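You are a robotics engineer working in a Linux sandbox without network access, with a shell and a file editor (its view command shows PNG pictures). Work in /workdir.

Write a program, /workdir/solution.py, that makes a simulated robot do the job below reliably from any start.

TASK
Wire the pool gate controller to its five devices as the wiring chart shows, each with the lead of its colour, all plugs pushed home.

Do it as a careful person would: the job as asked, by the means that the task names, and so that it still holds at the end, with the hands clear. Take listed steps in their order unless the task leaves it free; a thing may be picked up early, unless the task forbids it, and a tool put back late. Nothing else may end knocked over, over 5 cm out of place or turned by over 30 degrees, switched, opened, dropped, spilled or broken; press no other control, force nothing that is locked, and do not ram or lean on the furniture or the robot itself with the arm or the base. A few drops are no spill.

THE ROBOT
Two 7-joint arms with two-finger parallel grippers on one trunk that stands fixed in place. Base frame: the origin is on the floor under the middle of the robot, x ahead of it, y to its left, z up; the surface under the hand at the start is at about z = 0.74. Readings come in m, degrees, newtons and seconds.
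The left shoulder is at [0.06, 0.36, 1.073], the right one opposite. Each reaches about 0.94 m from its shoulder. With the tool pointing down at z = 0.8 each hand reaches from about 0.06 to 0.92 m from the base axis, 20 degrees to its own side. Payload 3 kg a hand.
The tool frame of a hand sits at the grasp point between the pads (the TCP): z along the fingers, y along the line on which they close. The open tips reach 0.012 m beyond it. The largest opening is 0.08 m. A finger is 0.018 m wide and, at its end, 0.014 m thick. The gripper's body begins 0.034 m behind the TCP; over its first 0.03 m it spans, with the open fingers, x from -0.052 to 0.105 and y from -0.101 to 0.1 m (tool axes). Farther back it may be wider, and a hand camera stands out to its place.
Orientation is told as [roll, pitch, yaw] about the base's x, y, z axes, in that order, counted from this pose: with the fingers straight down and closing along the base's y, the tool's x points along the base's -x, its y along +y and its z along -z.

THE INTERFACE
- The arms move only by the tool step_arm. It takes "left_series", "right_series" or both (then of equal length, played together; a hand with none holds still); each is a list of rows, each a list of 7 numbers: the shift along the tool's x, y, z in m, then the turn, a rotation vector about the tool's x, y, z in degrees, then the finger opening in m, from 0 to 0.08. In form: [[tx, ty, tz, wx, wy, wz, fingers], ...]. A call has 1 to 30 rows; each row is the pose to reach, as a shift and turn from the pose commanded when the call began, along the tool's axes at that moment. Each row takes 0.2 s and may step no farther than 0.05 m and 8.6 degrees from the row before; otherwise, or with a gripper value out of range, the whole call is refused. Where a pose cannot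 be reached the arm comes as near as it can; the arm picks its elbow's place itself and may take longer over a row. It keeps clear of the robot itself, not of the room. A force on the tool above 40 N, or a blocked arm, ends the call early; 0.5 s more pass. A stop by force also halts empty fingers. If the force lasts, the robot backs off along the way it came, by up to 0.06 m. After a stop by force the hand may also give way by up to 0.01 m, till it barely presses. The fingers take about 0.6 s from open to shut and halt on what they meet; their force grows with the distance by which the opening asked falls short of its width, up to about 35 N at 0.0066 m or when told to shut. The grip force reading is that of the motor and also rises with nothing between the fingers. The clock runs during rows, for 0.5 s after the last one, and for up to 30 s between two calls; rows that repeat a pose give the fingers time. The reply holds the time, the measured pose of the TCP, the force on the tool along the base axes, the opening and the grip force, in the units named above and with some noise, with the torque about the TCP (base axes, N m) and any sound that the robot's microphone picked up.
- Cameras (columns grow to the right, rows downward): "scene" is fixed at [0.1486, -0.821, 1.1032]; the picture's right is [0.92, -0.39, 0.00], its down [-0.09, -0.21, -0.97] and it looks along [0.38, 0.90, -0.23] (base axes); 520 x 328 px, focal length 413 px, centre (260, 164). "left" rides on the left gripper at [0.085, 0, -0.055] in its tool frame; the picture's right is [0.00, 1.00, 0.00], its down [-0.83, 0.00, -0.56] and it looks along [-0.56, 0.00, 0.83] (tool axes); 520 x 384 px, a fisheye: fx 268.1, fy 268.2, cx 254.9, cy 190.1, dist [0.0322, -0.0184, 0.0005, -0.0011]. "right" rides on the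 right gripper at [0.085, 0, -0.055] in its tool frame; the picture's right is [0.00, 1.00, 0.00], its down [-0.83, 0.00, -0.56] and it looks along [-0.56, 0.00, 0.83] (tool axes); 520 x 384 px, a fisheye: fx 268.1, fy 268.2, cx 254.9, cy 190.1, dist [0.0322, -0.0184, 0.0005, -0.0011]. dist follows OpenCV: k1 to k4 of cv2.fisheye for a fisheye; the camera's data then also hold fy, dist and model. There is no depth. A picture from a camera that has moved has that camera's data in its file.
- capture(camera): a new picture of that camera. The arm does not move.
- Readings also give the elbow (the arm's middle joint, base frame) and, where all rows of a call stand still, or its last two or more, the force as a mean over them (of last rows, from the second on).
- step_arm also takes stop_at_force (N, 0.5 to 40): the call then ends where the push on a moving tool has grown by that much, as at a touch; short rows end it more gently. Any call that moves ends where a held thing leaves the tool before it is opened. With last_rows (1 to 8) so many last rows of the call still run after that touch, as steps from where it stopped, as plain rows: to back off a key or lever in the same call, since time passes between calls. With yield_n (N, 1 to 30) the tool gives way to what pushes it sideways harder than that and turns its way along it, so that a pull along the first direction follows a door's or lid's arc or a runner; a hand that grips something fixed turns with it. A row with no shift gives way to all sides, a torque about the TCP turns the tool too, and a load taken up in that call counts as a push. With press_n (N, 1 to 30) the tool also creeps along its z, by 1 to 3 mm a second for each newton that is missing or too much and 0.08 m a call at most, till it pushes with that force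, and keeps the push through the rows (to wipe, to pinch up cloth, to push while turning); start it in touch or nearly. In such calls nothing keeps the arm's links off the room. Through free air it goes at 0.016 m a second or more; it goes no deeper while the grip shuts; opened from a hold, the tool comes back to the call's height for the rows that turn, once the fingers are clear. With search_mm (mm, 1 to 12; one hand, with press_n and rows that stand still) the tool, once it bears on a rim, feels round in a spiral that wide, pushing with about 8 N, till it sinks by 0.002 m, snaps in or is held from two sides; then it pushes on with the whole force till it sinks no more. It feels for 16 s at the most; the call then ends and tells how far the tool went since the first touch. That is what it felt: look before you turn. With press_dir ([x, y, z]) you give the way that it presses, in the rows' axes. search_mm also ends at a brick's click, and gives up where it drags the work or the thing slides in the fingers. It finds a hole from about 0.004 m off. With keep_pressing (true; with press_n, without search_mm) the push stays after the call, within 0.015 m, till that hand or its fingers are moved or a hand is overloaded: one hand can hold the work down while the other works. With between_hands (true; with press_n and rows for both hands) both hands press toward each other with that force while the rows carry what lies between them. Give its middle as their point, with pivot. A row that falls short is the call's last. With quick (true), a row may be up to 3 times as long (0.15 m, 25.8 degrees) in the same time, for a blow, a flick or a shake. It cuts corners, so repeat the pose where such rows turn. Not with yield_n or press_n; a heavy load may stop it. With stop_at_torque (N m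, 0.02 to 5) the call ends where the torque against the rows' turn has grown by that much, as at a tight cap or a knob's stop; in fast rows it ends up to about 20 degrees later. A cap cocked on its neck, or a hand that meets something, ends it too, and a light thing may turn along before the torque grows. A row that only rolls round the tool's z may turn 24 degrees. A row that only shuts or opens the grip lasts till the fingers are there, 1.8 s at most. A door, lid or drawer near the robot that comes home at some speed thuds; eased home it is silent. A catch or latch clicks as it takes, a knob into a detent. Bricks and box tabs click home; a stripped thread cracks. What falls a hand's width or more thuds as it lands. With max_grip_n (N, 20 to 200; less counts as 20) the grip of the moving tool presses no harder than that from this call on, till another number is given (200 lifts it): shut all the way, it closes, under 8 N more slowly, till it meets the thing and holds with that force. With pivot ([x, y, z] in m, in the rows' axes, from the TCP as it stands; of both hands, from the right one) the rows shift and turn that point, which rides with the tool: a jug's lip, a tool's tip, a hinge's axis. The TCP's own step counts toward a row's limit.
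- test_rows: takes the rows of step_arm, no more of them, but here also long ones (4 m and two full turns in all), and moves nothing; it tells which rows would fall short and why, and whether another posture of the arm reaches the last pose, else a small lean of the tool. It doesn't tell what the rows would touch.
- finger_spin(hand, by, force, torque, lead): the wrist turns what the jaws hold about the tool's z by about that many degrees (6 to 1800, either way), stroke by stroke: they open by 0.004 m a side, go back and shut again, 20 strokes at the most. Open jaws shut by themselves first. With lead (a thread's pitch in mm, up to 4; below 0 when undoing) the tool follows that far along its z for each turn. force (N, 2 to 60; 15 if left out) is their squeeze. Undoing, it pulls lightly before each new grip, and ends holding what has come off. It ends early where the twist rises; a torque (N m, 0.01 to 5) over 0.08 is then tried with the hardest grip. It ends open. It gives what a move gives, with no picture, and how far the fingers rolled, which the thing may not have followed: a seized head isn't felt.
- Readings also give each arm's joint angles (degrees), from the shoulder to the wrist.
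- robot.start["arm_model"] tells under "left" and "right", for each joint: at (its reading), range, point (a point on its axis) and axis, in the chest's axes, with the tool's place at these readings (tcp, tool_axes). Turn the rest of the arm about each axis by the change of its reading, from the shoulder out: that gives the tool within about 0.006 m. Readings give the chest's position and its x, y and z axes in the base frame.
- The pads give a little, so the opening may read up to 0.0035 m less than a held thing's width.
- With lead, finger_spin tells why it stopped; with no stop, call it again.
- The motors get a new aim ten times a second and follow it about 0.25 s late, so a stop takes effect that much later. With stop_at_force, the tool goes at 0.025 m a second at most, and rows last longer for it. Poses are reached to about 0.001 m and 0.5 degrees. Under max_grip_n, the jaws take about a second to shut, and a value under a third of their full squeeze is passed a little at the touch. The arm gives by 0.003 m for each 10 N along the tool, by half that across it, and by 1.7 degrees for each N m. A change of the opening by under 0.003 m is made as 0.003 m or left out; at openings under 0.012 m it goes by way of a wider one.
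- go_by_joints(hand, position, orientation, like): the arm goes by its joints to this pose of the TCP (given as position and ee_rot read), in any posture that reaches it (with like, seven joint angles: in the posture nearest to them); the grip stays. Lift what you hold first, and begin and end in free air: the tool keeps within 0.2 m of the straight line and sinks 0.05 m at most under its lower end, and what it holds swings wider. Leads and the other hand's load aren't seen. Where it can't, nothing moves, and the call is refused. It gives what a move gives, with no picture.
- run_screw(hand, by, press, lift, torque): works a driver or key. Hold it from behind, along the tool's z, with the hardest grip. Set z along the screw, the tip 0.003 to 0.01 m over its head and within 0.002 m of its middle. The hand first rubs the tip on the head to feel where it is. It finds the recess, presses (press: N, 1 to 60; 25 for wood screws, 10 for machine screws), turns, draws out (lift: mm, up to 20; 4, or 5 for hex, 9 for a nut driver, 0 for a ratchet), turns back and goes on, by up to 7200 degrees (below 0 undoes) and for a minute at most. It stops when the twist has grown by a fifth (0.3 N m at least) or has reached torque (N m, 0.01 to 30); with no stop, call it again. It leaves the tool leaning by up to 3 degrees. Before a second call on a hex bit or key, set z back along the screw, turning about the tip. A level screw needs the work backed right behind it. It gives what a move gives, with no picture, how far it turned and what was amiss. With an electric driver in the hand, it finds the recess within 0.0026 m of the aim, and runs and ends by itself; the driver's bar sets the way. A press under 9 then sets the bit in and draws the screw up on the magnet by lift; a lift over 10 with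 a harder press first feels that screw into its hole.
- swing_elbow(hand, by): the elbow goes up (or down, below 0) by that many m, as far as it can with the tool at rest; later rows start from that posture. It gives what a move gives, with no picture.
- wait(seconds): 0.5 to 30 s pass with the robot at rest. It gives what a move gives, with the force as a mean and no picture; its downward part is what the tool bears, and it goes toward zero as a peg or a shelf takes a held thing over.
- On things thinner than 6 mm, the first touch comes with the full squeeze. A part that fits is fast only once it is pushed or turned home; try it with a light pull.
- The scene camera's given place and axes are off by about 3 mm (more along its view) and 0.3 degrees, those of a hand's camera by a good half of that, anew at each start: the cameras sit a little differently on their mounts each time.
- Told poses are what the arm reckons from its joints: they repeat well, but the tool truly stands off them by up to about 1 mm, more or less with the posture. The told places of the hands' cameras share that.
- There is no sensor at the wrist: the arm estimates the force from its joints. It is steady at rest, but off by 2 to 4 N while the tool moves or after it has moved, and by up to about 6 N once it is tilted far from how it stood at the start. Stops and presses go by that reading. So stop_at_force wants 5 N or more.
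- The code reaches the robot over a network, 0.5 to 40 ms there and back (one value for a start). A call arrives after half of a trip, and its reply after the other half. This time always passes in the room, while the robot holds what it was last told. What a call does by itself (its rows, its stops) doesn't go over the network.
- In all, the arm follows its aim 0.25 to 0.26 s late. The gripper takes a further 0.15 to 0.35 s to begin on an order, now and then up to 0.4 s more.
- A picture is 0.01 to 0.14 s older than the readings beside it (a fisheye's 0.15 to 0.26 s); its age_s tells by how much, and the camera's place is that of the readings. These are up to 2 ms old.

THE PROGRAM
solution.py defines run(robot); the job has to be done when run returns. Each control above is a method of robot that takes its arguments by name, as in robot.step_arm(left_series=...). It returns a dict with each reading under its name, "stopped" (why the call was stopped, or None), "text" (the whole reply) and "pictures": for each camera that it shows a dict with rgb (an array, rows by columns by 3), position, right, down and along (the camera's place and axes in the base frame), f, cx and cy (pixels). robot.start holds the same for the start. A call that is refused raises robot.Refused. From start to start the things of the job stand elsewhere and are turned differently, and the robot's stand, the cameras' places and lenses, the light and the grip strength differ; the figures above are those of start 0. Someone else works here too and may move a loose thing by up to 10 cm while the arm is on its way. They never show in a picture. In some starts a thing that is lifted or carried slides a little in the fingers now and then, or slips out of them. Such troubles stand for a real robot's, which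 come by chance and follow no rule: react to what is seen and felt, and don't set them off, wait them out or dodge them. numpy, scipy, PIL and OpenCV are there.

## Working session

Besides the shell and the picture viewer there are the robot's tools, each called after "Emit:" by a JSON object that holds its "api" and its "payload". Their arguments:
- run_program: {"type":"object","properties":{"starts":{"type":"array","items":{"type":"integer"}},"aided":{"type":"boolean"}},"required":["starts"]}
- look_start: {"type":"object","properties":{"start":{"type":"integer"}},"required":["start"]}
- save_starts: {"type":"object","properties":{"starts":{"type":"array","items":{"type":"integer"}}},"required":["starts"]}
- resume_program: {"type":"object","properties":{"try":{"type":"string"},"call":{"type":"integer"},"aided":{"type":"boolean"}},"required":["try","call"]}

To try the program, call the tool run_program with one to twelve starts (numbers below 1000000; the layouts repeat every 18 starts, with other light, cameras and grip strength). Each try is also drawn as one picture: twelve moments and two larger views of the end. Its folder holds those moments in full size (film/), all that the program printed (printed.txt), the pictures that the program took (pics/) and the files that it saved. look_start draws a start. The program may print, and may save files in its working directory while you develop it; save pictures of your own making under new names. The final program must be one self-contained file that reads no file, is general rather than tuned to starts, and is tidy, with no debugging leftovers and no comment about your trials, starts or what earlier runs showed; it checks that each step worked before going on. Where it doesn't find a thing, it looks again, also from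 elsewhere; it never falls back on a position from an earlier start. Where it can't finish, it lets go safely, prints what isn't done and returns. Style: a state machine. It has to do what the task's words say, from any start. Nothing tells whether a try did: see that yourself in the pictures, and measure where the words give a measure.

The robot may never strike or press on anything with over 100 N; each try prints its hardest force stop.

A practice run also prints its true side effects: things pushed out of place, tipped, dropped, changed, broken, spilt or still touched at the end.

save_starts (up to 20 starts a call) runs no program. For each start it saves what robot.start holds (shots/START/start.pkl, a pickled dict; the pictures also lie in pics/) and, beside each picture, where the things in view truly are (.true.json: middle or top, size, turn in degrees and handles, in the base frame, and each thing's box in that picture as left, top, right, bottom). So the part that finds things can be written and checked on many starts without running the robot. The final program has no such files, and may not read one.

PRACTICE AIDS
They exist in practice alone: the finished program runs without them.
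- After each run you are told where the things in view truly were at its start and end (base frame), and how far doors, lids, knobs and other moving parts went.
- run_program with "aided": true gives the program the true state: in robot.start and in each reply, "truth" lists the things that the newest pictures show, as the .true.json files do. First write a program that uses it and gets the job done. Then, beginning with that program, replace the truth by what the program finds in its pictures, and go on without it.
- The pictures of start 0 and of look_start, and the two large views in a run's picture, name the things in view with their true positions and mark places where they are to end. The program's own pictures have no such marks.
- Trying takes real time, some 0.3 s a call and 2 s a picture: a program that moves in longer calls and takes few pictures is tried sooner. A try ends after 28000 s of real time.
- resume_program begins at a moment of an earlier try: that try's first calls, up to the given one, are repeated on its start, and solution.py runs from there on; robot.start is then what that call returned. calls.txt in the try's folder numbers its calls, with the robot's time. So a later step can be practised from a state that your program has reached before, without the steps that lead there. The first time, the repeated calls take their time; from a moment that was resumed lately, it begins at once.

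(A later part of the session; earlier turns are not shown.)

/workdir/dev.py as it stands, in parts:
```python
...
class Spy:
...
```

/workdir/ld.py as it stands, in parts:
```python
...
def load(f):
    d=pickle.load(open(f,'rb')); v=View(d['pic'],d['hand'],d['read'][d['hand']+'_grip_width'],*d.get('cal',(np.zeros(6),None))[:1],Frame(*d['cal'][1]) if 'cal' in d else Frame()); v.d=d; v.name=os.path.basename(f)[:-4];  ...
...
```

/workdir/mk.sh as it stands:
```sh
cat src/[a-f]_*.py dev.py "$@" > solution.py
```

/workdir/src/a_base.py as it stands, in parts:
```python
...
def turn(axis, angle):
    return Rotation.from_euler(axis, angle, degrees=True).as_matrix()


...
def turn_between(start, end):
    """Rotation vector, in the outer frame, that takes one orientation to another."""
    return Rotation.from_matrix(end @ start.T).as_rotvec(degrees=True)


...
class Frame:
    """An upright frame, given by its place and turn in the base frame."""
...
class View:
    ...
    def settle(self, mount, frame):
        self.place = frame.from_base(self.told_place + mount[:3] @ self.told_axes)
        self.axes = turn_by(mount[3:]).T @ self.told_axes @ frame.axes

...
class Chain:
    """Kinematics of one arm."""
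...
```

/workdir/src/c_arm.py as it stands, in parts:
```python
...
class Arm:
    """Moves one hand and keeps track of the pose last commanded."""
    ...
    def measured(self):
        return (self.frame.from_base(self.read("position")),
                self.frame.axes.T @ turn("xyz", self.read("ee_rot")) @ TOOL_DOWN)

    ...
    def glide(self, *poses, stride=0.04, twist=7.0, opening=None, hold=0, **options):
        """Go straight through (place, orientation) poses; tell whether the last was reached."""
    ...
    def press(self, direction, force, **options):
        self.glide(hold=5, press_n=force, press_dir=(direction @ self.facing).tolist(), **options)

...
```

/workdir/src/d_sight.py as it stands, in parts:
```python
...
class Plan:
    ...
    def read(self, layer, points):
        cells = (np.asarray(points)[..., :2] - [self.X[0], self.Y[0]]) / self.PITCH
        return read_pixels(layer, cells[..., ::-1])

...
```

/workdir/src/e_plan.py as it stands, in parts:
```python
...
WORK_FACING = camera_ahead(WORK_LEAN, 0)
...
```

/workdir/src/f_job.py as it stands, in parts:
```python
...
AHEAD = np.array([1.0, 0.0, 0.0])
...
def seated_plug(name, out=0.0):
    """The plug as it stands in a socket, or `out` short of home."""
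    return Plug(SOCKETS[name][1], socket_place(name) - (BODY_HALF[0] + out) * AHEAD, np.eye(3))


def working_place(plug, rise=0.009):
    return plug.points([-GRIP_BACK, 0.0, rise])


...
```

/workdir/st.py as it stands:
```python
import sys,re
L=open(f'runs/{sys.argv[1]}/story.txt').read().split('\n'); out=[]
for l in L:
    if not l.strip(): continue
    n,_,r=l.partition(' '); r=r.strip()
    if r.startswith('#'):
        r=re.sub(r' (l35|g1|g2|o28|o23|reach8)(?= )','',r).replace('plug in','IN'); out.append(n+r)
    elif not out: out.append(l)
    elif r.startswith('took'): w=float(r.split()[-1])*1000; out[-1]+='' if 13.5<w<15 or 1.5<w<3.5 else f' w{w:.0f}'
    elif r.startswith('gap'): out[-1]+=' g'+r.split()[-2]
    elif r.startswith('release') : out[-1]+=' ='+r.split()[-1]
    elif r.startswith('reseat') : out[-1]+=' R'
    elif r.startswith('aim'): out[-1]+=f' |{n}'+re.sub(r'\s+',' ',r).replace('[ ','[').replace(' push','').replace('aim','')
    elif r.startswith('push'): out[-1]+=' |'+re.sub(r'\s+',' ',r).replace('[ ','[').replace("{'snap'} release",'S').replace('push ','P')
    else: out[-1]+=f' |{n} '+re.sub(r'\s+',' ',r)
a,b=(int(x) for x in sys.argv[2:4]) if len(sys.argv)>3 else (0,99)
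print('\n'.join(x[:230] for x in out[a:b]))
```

View /workdir/start0/pics/000_scene.png

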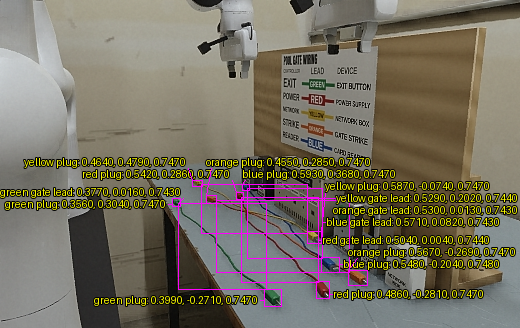

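```bash
cd /workdir; cat mont.py crop.py; python st.py 017_start1 0 40 | cut -c1-200; ls runs/017_start1/*.png | head -3
```

```text
import sys,pickle,numpy as np,cv2
def mont(ims,out,cols=3,sc=1.0):
    ims=[cv2.resize(i,None,fx=sc,fy=sc,interpolation=cv2.INTER_CUBIC) if sc!=1 else i for i in ims]
    h=max(i.shape[0] for i in ims); w=max(i.shape[1] for i in ims)
    rows=(len(ims)+cols-1)//cols
    M=np.zeros((h*rows,w*cols,3),np.uint8)
    for k,i in enumerate(ims): M[k//cols*h:k//cols*h+i.shape[0],k%cols*w:k%cols*w+i.shape[1]]=i
    cv2.imwrite(out,M)
if __name__=='__main__':
    cols=int(sys.argv[1]); sc=float(sys.argv[2]); ims=[]
    for f in sys.argv[3:]:
        if f.endswith('pkl'): im=pickle.load(open(f,'rb'))['pic']['rgb'][:,:,::-1]
        else: im=cv2.imread(f)
        if im.shape[0]==384: im=im[::-1,::-1]
        im=im.copy(); cv2.putText(im,f.split('/')[-1],(3,14),0,0.45,(0,0,255),1); ims.append(im)
    mont(ims,'v/a.png',cols,sc)
import sys,pickle,cv2,glob
from mont import mont
r=sys.argv[1]; r0,r1,c0,c1=eval(sys.argv[2]); cols=int(sys.argv[3]); sc=float(sys.argv[4]); ims=[]
for n in sys.argv[5:]:
    im=pickle.load(open(f'{r}/{int(n):03d}.pkl','rb'))['pic']['rgb'][r0:r1,c0:c1,::-1].copy(); cv2.putText(im,n,(2,12),0,0.4,(0,0,255)); ims.append(im)
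mont(ims,'v/a.png',cols,sc)
42#0 move l yellow->NETWORK at[-84, 413] y78 reach-4 hy-102 c0.7 |51 laid [-216. 404.] -80
66#1 move l orange->STRIKE at[-85, 325] y86 reach59 hy56 l42 o18 c0.6 |75 laid [-173. 190.] 100
89#2 move r orange->gate strike at[-99, -284] y-94 reach83 hy-37 o29 c0.9 |98 laid [-156. -218.] -100
112#3 rake left
131#4 move l red->power supply at[-39, 257] y59 reach59 hy34 o18 c0.6 |140 laid [-133. 154.] 80
154#5 rake right
173#6 move r red->POWER at[-21, -287] y-61 reach71 hy-46 l42 o14 c0.5 |182 laid [-203. -150.] -100
196#7 IN l blue->card reader at[-152, 332] y88 hy88 o22 c0.1 |208 [-1. 0.7 -0.6] [-0.1 1.4 1.1] 0.65 |P[-0.3 -0.5 0.6] S g1.5 =1
228#8 IN r green->exit button at[-107, -368] y-75 hy-75 c0.0 |240 [-0.2 -0.2 -0.1] [0. 1.6 -0.4] 0.83 |P[-0.8 -0.7 0.3] S g1.6 =1 g1.6 R g1.5 =2
273#9 move r orange->gate strike at[-105, -298] y-69 hy-69 l15 c0.2 |282 laid [-154. -364.] -80
297#10 IN r orange->gate strike at[-156, -362] y-77 hy-77 c0.0 |309 [-1.2 -0.5 0.9] [-0. 1. -0.9] 0.76 |P[-0.8 -1.1 1.4] S g1.1 =3
329#11 IN r yellow->network box at[-184, -154] y-96 hy-96 g6 c0.4 |341 [0.1 -0.5 0.1] [0. 0.7 -0.7] 1.0 |P[0.2 -0.9 1. ] S g1.5 =3 g1.4 R g1.2 =4
395#12 IN r red->POWER at[-204, -226] y-90 hy-90 c0.2 |399 ! take the plug is not where it was
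432#13 IN l red->power supply at[-110, 205] y12 hy12 g6 c0.3 |444 [1.3 0.5 -1.4] [-0. 1.3 0.3] 1.0 |P[-29.1 0.5 2.9] set() aim |450 [0.1 -0. -0.4] [-0. 1.5 -0.2] 1.0 |P[-16.4 1.9 1. ] set() withdraw |
482#14 move l blue->card reader at[-50, 225] y-20 reach47 hy-48 o18 c0.5 |492 laid [-154. 216.] -20
507#15 IN l green->EXIT at[-220, 180] y114 hy114 g6 c0.4 |519 [6.9 0.9 -0.1] [-0.1 -6. 1.9] 0.71 |P[-30.7 0.7 0.6] set() aim |525 [-0.3 -0.4 0.2] [0. 0.7 -1.2] 0.87 |P[-30.8 -0.5 0.9] set() withdraw |
546#16 IN l yellow->NETWORK at[-95, 117] y48 hy48 c0.0 |558 [0.4 0.8 -0.4] [-0. 1.2 0.8] 0.85 |P[0.1 -0.4 -0.2] S g1.7 =3 g1.7 R g1.5 =4
590#17 IN l blue->card reader at[-109, 206] y-28 hy-28 c0.0 |603 [1. 0.1 -0.7] [-0. 1.2 0.2] 1.0 |P[-0.3 -0.7 0.7] S g1.6 =4 g1.5 R g1.5 =5
636#18 IN l red->power supply at[-146, 348] y48 hy48 c0.0 |648 [-1.3 0.8 0.6] [-0. 0.5 0.2] 0.88 |P[-17.4 0.4 8.6] set() aim |655 [-2.5 -0.3 0.5] [-0. -0.3 -0.5] 0.8 |P[-29.2 -1.9 4.9] set() withdraw 
674#19 IN l orange->STRIKE at[-179, 107] y102 hy102 g6 c0.4 |686 [-2.7 0.8 1.5] [-0. 0.5 0.1] 0.83 |P[-0.6 -0.5 1.5] S g0.1 =6
710#20 IN l red->power supply at[-137, 341] y48 hy48 g6 c0.4 |722 [-1.8 0.5 3.1] [-0.1 -1.3 0.6] 0.9 |P[-0.6 -0.3 3.2] S g0.4 =7
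742#21 move r green->EXIT at[-172, -91] y-100 hy-100 g6 c0.4 |752 laid [-133. -120.] 0
767#22 IN r green->EXIT at[-125, -121] y-47 hy-47 c0.0 |780 [-0.6 -0. 2. ] [-0.1 0. -1. ] 0.97 |P[-32.2 -0.8 2.5] set() aim |786 [0.2 0. -0.9] [0. 1.4 0.7] 1.0 |P[-31.7 -0.3 1. ] set() withdraw |791 l
805#23 IN r green->EXIT at[-126, -120] y-52 hy-52 c0.0 |818 [-0.5 -0.2 -0.2] [0. 0.8 -0.3] 1.0 |P[-32.3 -0.4 1.3] set() aim |824 [0.2 0.2 -0.2] [0. 0.8 0.6] 1.0 |P[-31.4 -0.6 0.2] set() withdraw |829 
844#24 IN r green->EXIT at[-128, -122] y-48 hy-48 c0.0 |857 [-1.4 -0.1 0.2] [0. 1.1 -1.1] 1.0 |P[-32.2 -0.8 0.6] set() aim |863 [0.1 -0.1 1.1] [-0. -0.6 0. ] 0.97 |P[-32.9 -0.5 2.7] set() withdraw |86
882#25 move l blue->READER at[-116, -1] y-75 hy-75 g6 c0.4 |893 laid [-171. 8.] -80
908#26 IN l blue->READER at[-171, 0] y-101 hy-101 c0.0 |918 ! carry the plug did not come along
936#27 IN r blue->READER at[-135, -74] y-63 hy-63 g6 c0.4 |948 [2.2 -0.3 -1. ] [0.1 0. -0.9] 1.0 |P[-30.6 -0.5 1.1] set() aim |954 [0.1 0.3 0. ] [0. 1. 0.5] 1.0 |P[-25.9 -2. -0.7] set() withdraw |960 
974#28 IN r blue->READER at[-201, -63] y-99 hy-99 c0.0 |987 [-0.2 -0.2 -0.3] [0.1 2.1 -0.7] 1.0 |P[-31.1 -0.7 0.3] set() aim |993 [-0.1 0.3 -0.1] [0. 0.3 0.1] 0.85 |P[-30.7 -0.7 0.3] set() withdraw |9
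1012#29 IN r red->POWER at[-225, -130] y-133 hy-141 o32 c0.2 |1024 [-1.3 -0.4 1.2] [-0.1 0.9 -1.6] 0.79 |P[-29.2 -2.5 4. ] set() aim |1030 [0. 0.2 0.4] [-0.1 -0.4 0.8] 1.0 |P[-0.3 -0.7 2.3] S g0.9 =8
1054#30 move l green->EXIT at[-62, -34] y-52 reach131 hy30 o18 c1.7 |1058 ! take the plug is not where it was
1071#31 move l green->EXIT at[-62, -34] y-50 reach143 hy-5 o18 c1.7 |1076 ! take the plug is not where it was
1089#32 move l green->EXIT at[-62, -34] y-54 reach203 hy54 o14 c1.8
1113#33 move l green->EXIT at[-62, -34] y-54 reach203 hy61 o14 c1.8
1137#34 move l green->EXIT at[-62, -34] y-53 reach203 hy60 o14 c1.8
1161#35 move l green->EXIT at[-62, -34] y-53 reach143 hy12 o14 c1.6
1184#36 move l green->EXIT at[-69, -22] y-46 reach131 hy4 o14 c1.5
1207#37 IN r blue->READER at[-216, -37] y-75 hy-75 g6 c0.4 |1220 [0.3 -0.3 -0.3] [0.1 1.2 -0.7] 1.0 |P[-31.4 -1.5 0.7] set() aim |1226 [-0.1 0.1 0.3] [0. 0.7 0.1] 1.0 |P[-31.3 -1.1 0.4] set() withdraw
1245#38 move l green->EXIT at[-78, -16] y-48 reach131 hy5 o14 c1.5
1269#39 IN r blue->READER at[-204, -59] y-31 hy-31 g6 c0.4 w19 |1279 laid [-199. -32.] -100
runs/017_start1/film.png
runs/017_start1/plan00.png
runs/017_start1/plan01.png
```

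```bash
cd /workdir; awk '$1>=516 && $1<=531' runs/017_start1/log.txt | cut -c1-330; echo; awk '$1>=442 && $1<=455' runs/017_start1/log.txt | cut -c1-330; python -c "
import pickle;d=pickle.load(open('runs/017_start1/519.pkl','rb'));print(d['cal'])"
```

```text
516 t=691 step left [0.6777, 0.0903, 0.8345] [-0.3, 34.9, 179.5] F [1.6, -0.9, 2.7] w 0.0141 [-26, 54, 54, 110, -107, 42, -86]   8.4s
517 t=692 step left [0.6982, 0.0898, 0.8031] [-0.3, 35.0, 179.5] F [2.3, 1.0, 0.4] w 0.0141 [-23, 59, 52, 104, -109, 42, -86]   1.3s
519 capture left 0.9s
520 t=694 step left [0.7099, 0.0899, 0.805] [0.2, 29.1, 178.5] F [3.0, -2.3, 0.5] w 0.0141 [-23, 61, 53, 100, -99, 42, -98]   1.8s
521 t=704 step left [0.7211, 0.0906, 0.8054] [-1.4, 26.7, 176.8] F [2.5, -1.3, 0.8] w 0.014 [-22, 62, 52, 97, -93, 42, -105] stopped in row 5 (left hand): it sank and bears again, or is held from two sides; the commanded pose is now the measured one ['the left tool went since the first touch: [0.0053, 0.0008, 0.0008]', 'stopped 
522 t=706 step left [0.6964, 0.0908, 0.8053] [-1.3, 26.7, 176.7] F [3.4, -2.1, 2.8] w 0.014 [-23, 59, 52, 102, -94, 42, -101]   1.7s
523 t=707 step left [0.693, 0.0898, 0.805] [0.1, 29.0, 178.0] F [3.2, -0.9, 4.6] w 0.014 [-23, 58, 51, 104, -98, 40, -96]   0.8s
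525 capture left 1.0s
526 t=709 step left [0.7101, 0.0899, 0.8042] [0.3, 29.8, 179.5] F [1.6, -1.5, 3.6] w 0.014 [-22, 59, 50, 100, -98, 40, -96]   2.0s
527 t=712 step left [0.7212, 0.0896, 0.8054] [0.2, 28.4, 179.6] F [-1.4, 0.2, -0.3] w 0.014 [-21, 61, 50, 98, -95, 40, -100] stopped in row 5 (left hand): it sank and bears again, or is held from two sides; the commanded pose is now the measured one ['the left tool went since the first touch: [0.006, -0.0004, 0.0014]', 'stopped 
528 t=714 step left [0.6966, 0.0904, 0.8051] [0.2, 28.4, 179.6] F [1.8, 0.6, 1.0] w 0.014 [-22, 58, 50, 103, -96, 40, -96]   1.8s
529 t=715 step left [0.6381, 0.0896, 0.834] [0.1, 35.0, -179.8] F [1.9, 0.2, 2.7] w 0.014 [-25, 47, 52, 116, -107, 40, -78]   1.8s
530 t=719 step left [0.5729, -0.0649, 0.7973] [0.0, 34.9, 85.0] F [2.9, -0.4, 2.2] w 0.014 [-32, 99, 77, 104, -86, 48, -209]   5.7s
531 t=720 step left [0.573, -0.065, 0.7973] [0.1, 34.9, 84.9] F [2.9, -0.4, 2.1] w 0.014 [-32, 99, 77, 104, -86, 48, -209]   0.5s

442 t=567 step left [0.7025, 0.3356, 0.8032] [-0.1, 34.9, 179.8] F [1.8, -0.3, 2.9] w 0.0141 [-52, 56, 51, 113, -116, 26, -98]   2.1s
444 capture left 0.9s
445 t=570 step left [0.7178, 0.334, 0.8046] [0.0, 36.1, 179.9] F [2.1, -0.9, 4.0] w 0.0141 [-50, 57, 50, 110, -116, 26, -99]   2.4s
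446 t=581 step left [0.7265, 0.3355, 0.8074] [-0.4, 32.7, 178.5] F [1.6, -2.0, 2.8] w 0.0142 [-48, 56, 48, 108, -106, 25, -108] stopped in row 5 (left hand): it sank and bears again, or is held from two sides; the commanded pose is now the measured one ['the left tool went since the first touch: [0.0032, 0.0007, 0.0029]', 'stopp
447 t=583 step left [0.7024, 0.3352, 0.807] [-0.4, 32.6, 178.5] F [3.6, -0.1, 1.6] w 0.0142 [-49, 53, 48, 113, -109, 24, -104]   3.1s
448 t=584 step left [0.7009, 0.3348, 0.8039] [0.0, 36.0, 179.7] F [3.6, -0.5, 1.6] w 0.0142 [-50, 54, 49, 113, -118, 24, -95]   1.3s
450 capture left 0.9s
451 t=586 step left [0.7175, 0.3343, 0.8048] [-0.2, 37.9, 180.0] F [3.8, -1.3, 1.7] w 0.0142 [-49, 56, 49, 110, -120, 25, -93]   2.5s
452 t=604 step left [0.7266, 0.3353, 0.8035] [1.2, 35.6, -179.6] F [-6.0, -1.2, -4.5] w 0.0142 [-45, 55, 45, 107, -112, 21, -99]  ['the left tool went since the first touch: [0.0039, 0.0005, -0.001]'] 34.7s
453 t=605 step left [0.7286, 0.335, 0.8052] [1.2, 35.3, -179.6] F [-25.7, 0.6, 1.1] w 0.0142 [-45, 55, 45, 107, -111, 21, -100]   3.3s
454 t=607 step left [0.7137, 0.3368, 0.8056] [1.0, 36.2, -179.5] F [2.2, 2.2, 1.7] w 0.0142 [-46, 53, 45, 110, -116, 21, -94]   4.0s
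455 t=608 step left [0.6382, 0.3372, 0.8348] [0.2, 35.0, -180.0] F [2.4, -0.6, 1.0] w 0.0142 [-54, 41, 50, 125, -120, 20, -86]   3.0s
(array([ 0.00027573, -0.00070968, -0.00120234, -0.02289703,  0.13864988,
        0.00912144]), (np.float64(0.7532767779652957), np.float64(0.0003932986695990355), np.float64(0.7397729200023017), np.float64(0.010226310644982268)))
```

```bash
cd /workdir; cat > x1.py <<'EOF'
def run(robot):
    global SPY
    SPY=Spy(robot)
    SPY.start=dict(robot.start)
    Chain.__init__=lambda *a:None
    arm=Arm(SPY,'left'); arm.settle(np.zeros(6),Frame(0.75327678,0.0003933,0.73977292,0.0102)); arm.opening=0.0
    def show(t):
        p,f=arm.measured(); print(t,((p-working_place(seated_plug('EXIT')))*1000).round(1),turn_between(WORK_FACING,f).round(1),arm.read('force'),arm.heard,arm.reply['stopped'],flush=True)
    show('start')
    for F in (12,20,20,30):
        arm.press(AHEAD,F); show(f'press{F}')
        if arm.heard: return
    for d in (2,4,-2):
        arm.glide((arm.place,turn('y',d)@arm.facing),hold=4,press_n=25,press_dir=(AHEAD@arm.facing).tolist()); show(f'pitch{d}')
        if arm.heard: return
EOF
sh mk.sh x1.py
```

```text
(no output)
```

Emit:
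{"api": "resume_program", "payload": {"try": "017_start1", "call": 527}}

```text
start 1: the program ran to its end; ended at 723 s after 7 calls; force stops 0; side effects: pg green lead a is still touched; picture: runs/018_start1/film.png
truly, at the start (base frame, m): blue gate lead middle [0.608, 0.047, 0.743]; blue plug middle [0.603, 0.333, 0.747], turned 0.0 degrees; blue plug middle [0.608, -0.237, 0.747], turned -176.0 degrees; red gate lead middle [0.73, -0.016, 0.743]; red plug middle [0.726, 0.27, 0.747], turned 1.0 degrees; red plug middle [0.734, -0.301, 0.747], turned -179.0 degrees; green gate lead middle [0.616, -0.082, 0.744]; green plug middle [0.547, 0.189, 0.747], turned 6.0 degrees; green plug middle [0.649, -0.362, 0.747], turned -177.0 degrees; orange gate lead middle [0.659, 0.039, 0.743]; orange plug middle [0.67, 0.325, 0.747], turned -3.0 degrees; orange plug middle [0.649, -0.246, 0.747], turned 178.0 degrees; yellow gate lead middle [0.639, 0.129, 0.744]; yellow plug middle [0.671, 0.414, 0.747], turned -13.0 degrees; yellow plug middle [0.573, -0.148, 0.747], turned 157.0 degrees
truly, at the end (base frame, m): blue gate lead middle [0.569, 0.214, 0.747]; blue plug middle [0.647, 0.206, 0.747], turned -117.0 degrees; blue plug middle [0.617, -0.004, 0.747], turned 179.0 degrees; red gate lead middle [0.561, 0.122, 0.75]; red plug middle [0.585, 0.347, 0.751], turned 124.0 degrees; red plug middle [0.535, -0.133, 0.749], turned -30.0 degrees; green gate lead middle [0.615, -0.072, 0.76]; green plug middle [0.743, 0.09, 0.79], turned -89.0 degrees; green plug middle [0.743, -0.21, 0.79], turned -90.0 degrees; orange gate lead middle [0.604, -0.151, 0.751]; orange plug middle [0.576, 0.109, 0.747], turned 16.0 degrees; orange plug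 middle [0.741, -0.295, 0.79], turned -90.0 degrees; yellow gate lead middle [0.63, -0.149, 0.76]; yellow plug middle [0.661, 0.118, 0.748], turned -43.0 degrees; yellow plug middle [0.742, -0.375, 0.79], turned -91.0 degrees
start [-10.3  -1.    6.5] [-0.1  6.6 -0.5] [-1.4, 0.2, -0.3] set() stopped in row 5 (left hand): it sank and bears again, or is held from two sides; the commanded pose is now the measured one
press12 [-10.2  -1.1   6.7] [-0.2  6.8 -0.4] [-11.5, 3.2, 2.1] set() None
press20 [-10.1  -1.4   6.8] [-0.1  7.1 -0.4] [-21.8, 5.8, 3.7] set() None
press20 [-10.1  -1.4   6.8] [-0.1  7.1 -0.4] [-19.1, 4.4, 3.0] set() None
press30 [-9.2 -1.7  6.9] [ 0.   7.4 -0.4] [-28.6, 7.1, 5.1] set() None
pitch2 [-8.7 -1.8  6.9] [-0.1  8.9 -0.3] [-25.4, 6.3, 5.7] set() None
pitch4 [-7.7 -1.6  7.1] [ 0.1 13.1 -0.5] [-22.6, 4.3, 6.8] set() None
pitch-2 [-3.9 -1.4  6. ] [ 0.  11.2 -0.3] [-24.8, 5.2, 3.0] {'snap'} None
```

```bash
cd /workdir; cat > x1.py <<'EOF'
def run(robot):
    global SPY
    SPY=Spy(robot)
    SPY.start=dict(robot.start)
    Chain.__init__=lambda *a:None
    arm=Arm(SPY,'left'); arm.settle(np.zeros(6),Frame(0.75327678,0.0003933,0.73977292,0.0102)); arm.opening=0.0
    def show(t):
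        p,f=arm.measured(); print(t,((p-working_place(seated_plug('EXIT')))*1000).round(1),turn_between(WORK_FACING,f).round(1),arm.read('force'),arm.heard,arm.reply['stopped'],flush=True)
    show('start')
    p0,f0=arm.place.copy(),arm.facing.copy()
    for dy,dz in ((0,-1.5),(0,-3),(1.5,-1.5),(0,0),(-1.5,-1.5),(0,-4)):
        arm.glide((np.r_[arm.place[0],p0[1]+dy/1000,p0[2]+dz/1000],f0),hold=4,press_n=22,press_dir=(AHEAD@arm.facing).tolist()); show(f'{dy},{dz}')
        if arm.heard: return
EOF
sh mk.sh x1.py
```

```text
(no output)
```

Emit:
{"api": "resume_program", "payload": {"try": "017_start1", "call": 527}}

```text
start 1: the program ran to its end; ended at 714 s after 1 calls; force stops 0; side effects: pg green lead a is still touched; picture: runs/019_start1/film.png
truly, at the start (base frame, m): blue gate lead middle [0.608, 0.047, 0.743]; blue plug middle [0.603, 0.333, 0.747], turned 0.0 degrees; blue plug middle [0.608, -0.237, 0.747], turned -176.0 degrees; red gate lead middle [0.73, -0.016, 0.743]; red plug middle [0.726, 0.27, 0.747], turned 1.0 degrees; red plug middle [0.734, -0.301, 0.747], turned -179.0 degrees; green gate lead middle [0.616, -0.082, 0.744]; green plug middle [0.547, 0.189, 0.747], turned 6.0 degrees; green plug middle [0.649, -0.362, 0.747], turned -177.0 degrees; orange gate lead middle [0.659, 0.039, 0.743]; orange plug middle [0.67, 0.325, 0.747], turned -3.0 degrees; orange plug middle [0.649, -0.246, 0.747], turned 178.0 degrees; yellow gate lead middle [0.639, 0.129, 0.744]; yellow plug middle [0.671, 0.414, 0.747], turned -13.0 degrees; yellow plug middle [0.573, -0.148, 0.747], turned 157.0 degrees
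truly, at the end (base frame, m): blue gate lead middle [0.569, 0.214, 0.747]; blue plug middle [0.647, 0.206, 0.747], turned -117.0 degrees; blue plug middle [0.617, -0.004, 0.747], turned 179.0 degrees; red gate lead middle [0.561, 0.122, 0.75]; red plug middle [0.585, 0.347, 0.751], turned 124.0 degrees; red plug middle [0.535, -0.133, 0.749], turned -30.0 degrees; green gate lead middle [0.615, -0.072, 0.76]; green plug middle [0.743, 0.09, 0.79], turned -89.0 degrees; green plug middle [0.743, -0.21, 0.79], turned -90.0 degrees; orange gate lead middle [0.604, -0.151, 0.751]; orange plug middle [0.576, 0.109, 0.747], turned 16.0 degrees; orange plug middle [0.741, -0.295, 0.79], turned -90.0 degrees; yellow gate lead middle [0.63, -0.149, 0.76]; yellow plug middle [0.661, 0.118, 0.748], turned -43.0 degrees; yellow plug middle [0.742, -0.375, 0.79], turned -91.0 degrees
start [-10.3  -1.    6.5] [-0.1  6.6 -0.5] [-1.4, 0.2, -0.3] set() stopped in row 5 (left hand): it sank and bears again, or is held from two sides; the commanded pose is now the measured one
0,-1.5 [-5.8 -1.3  5.4] [-0.1  6.9 -0.5] [-18.6, 4.1, 5.2] {'snap'} None
```

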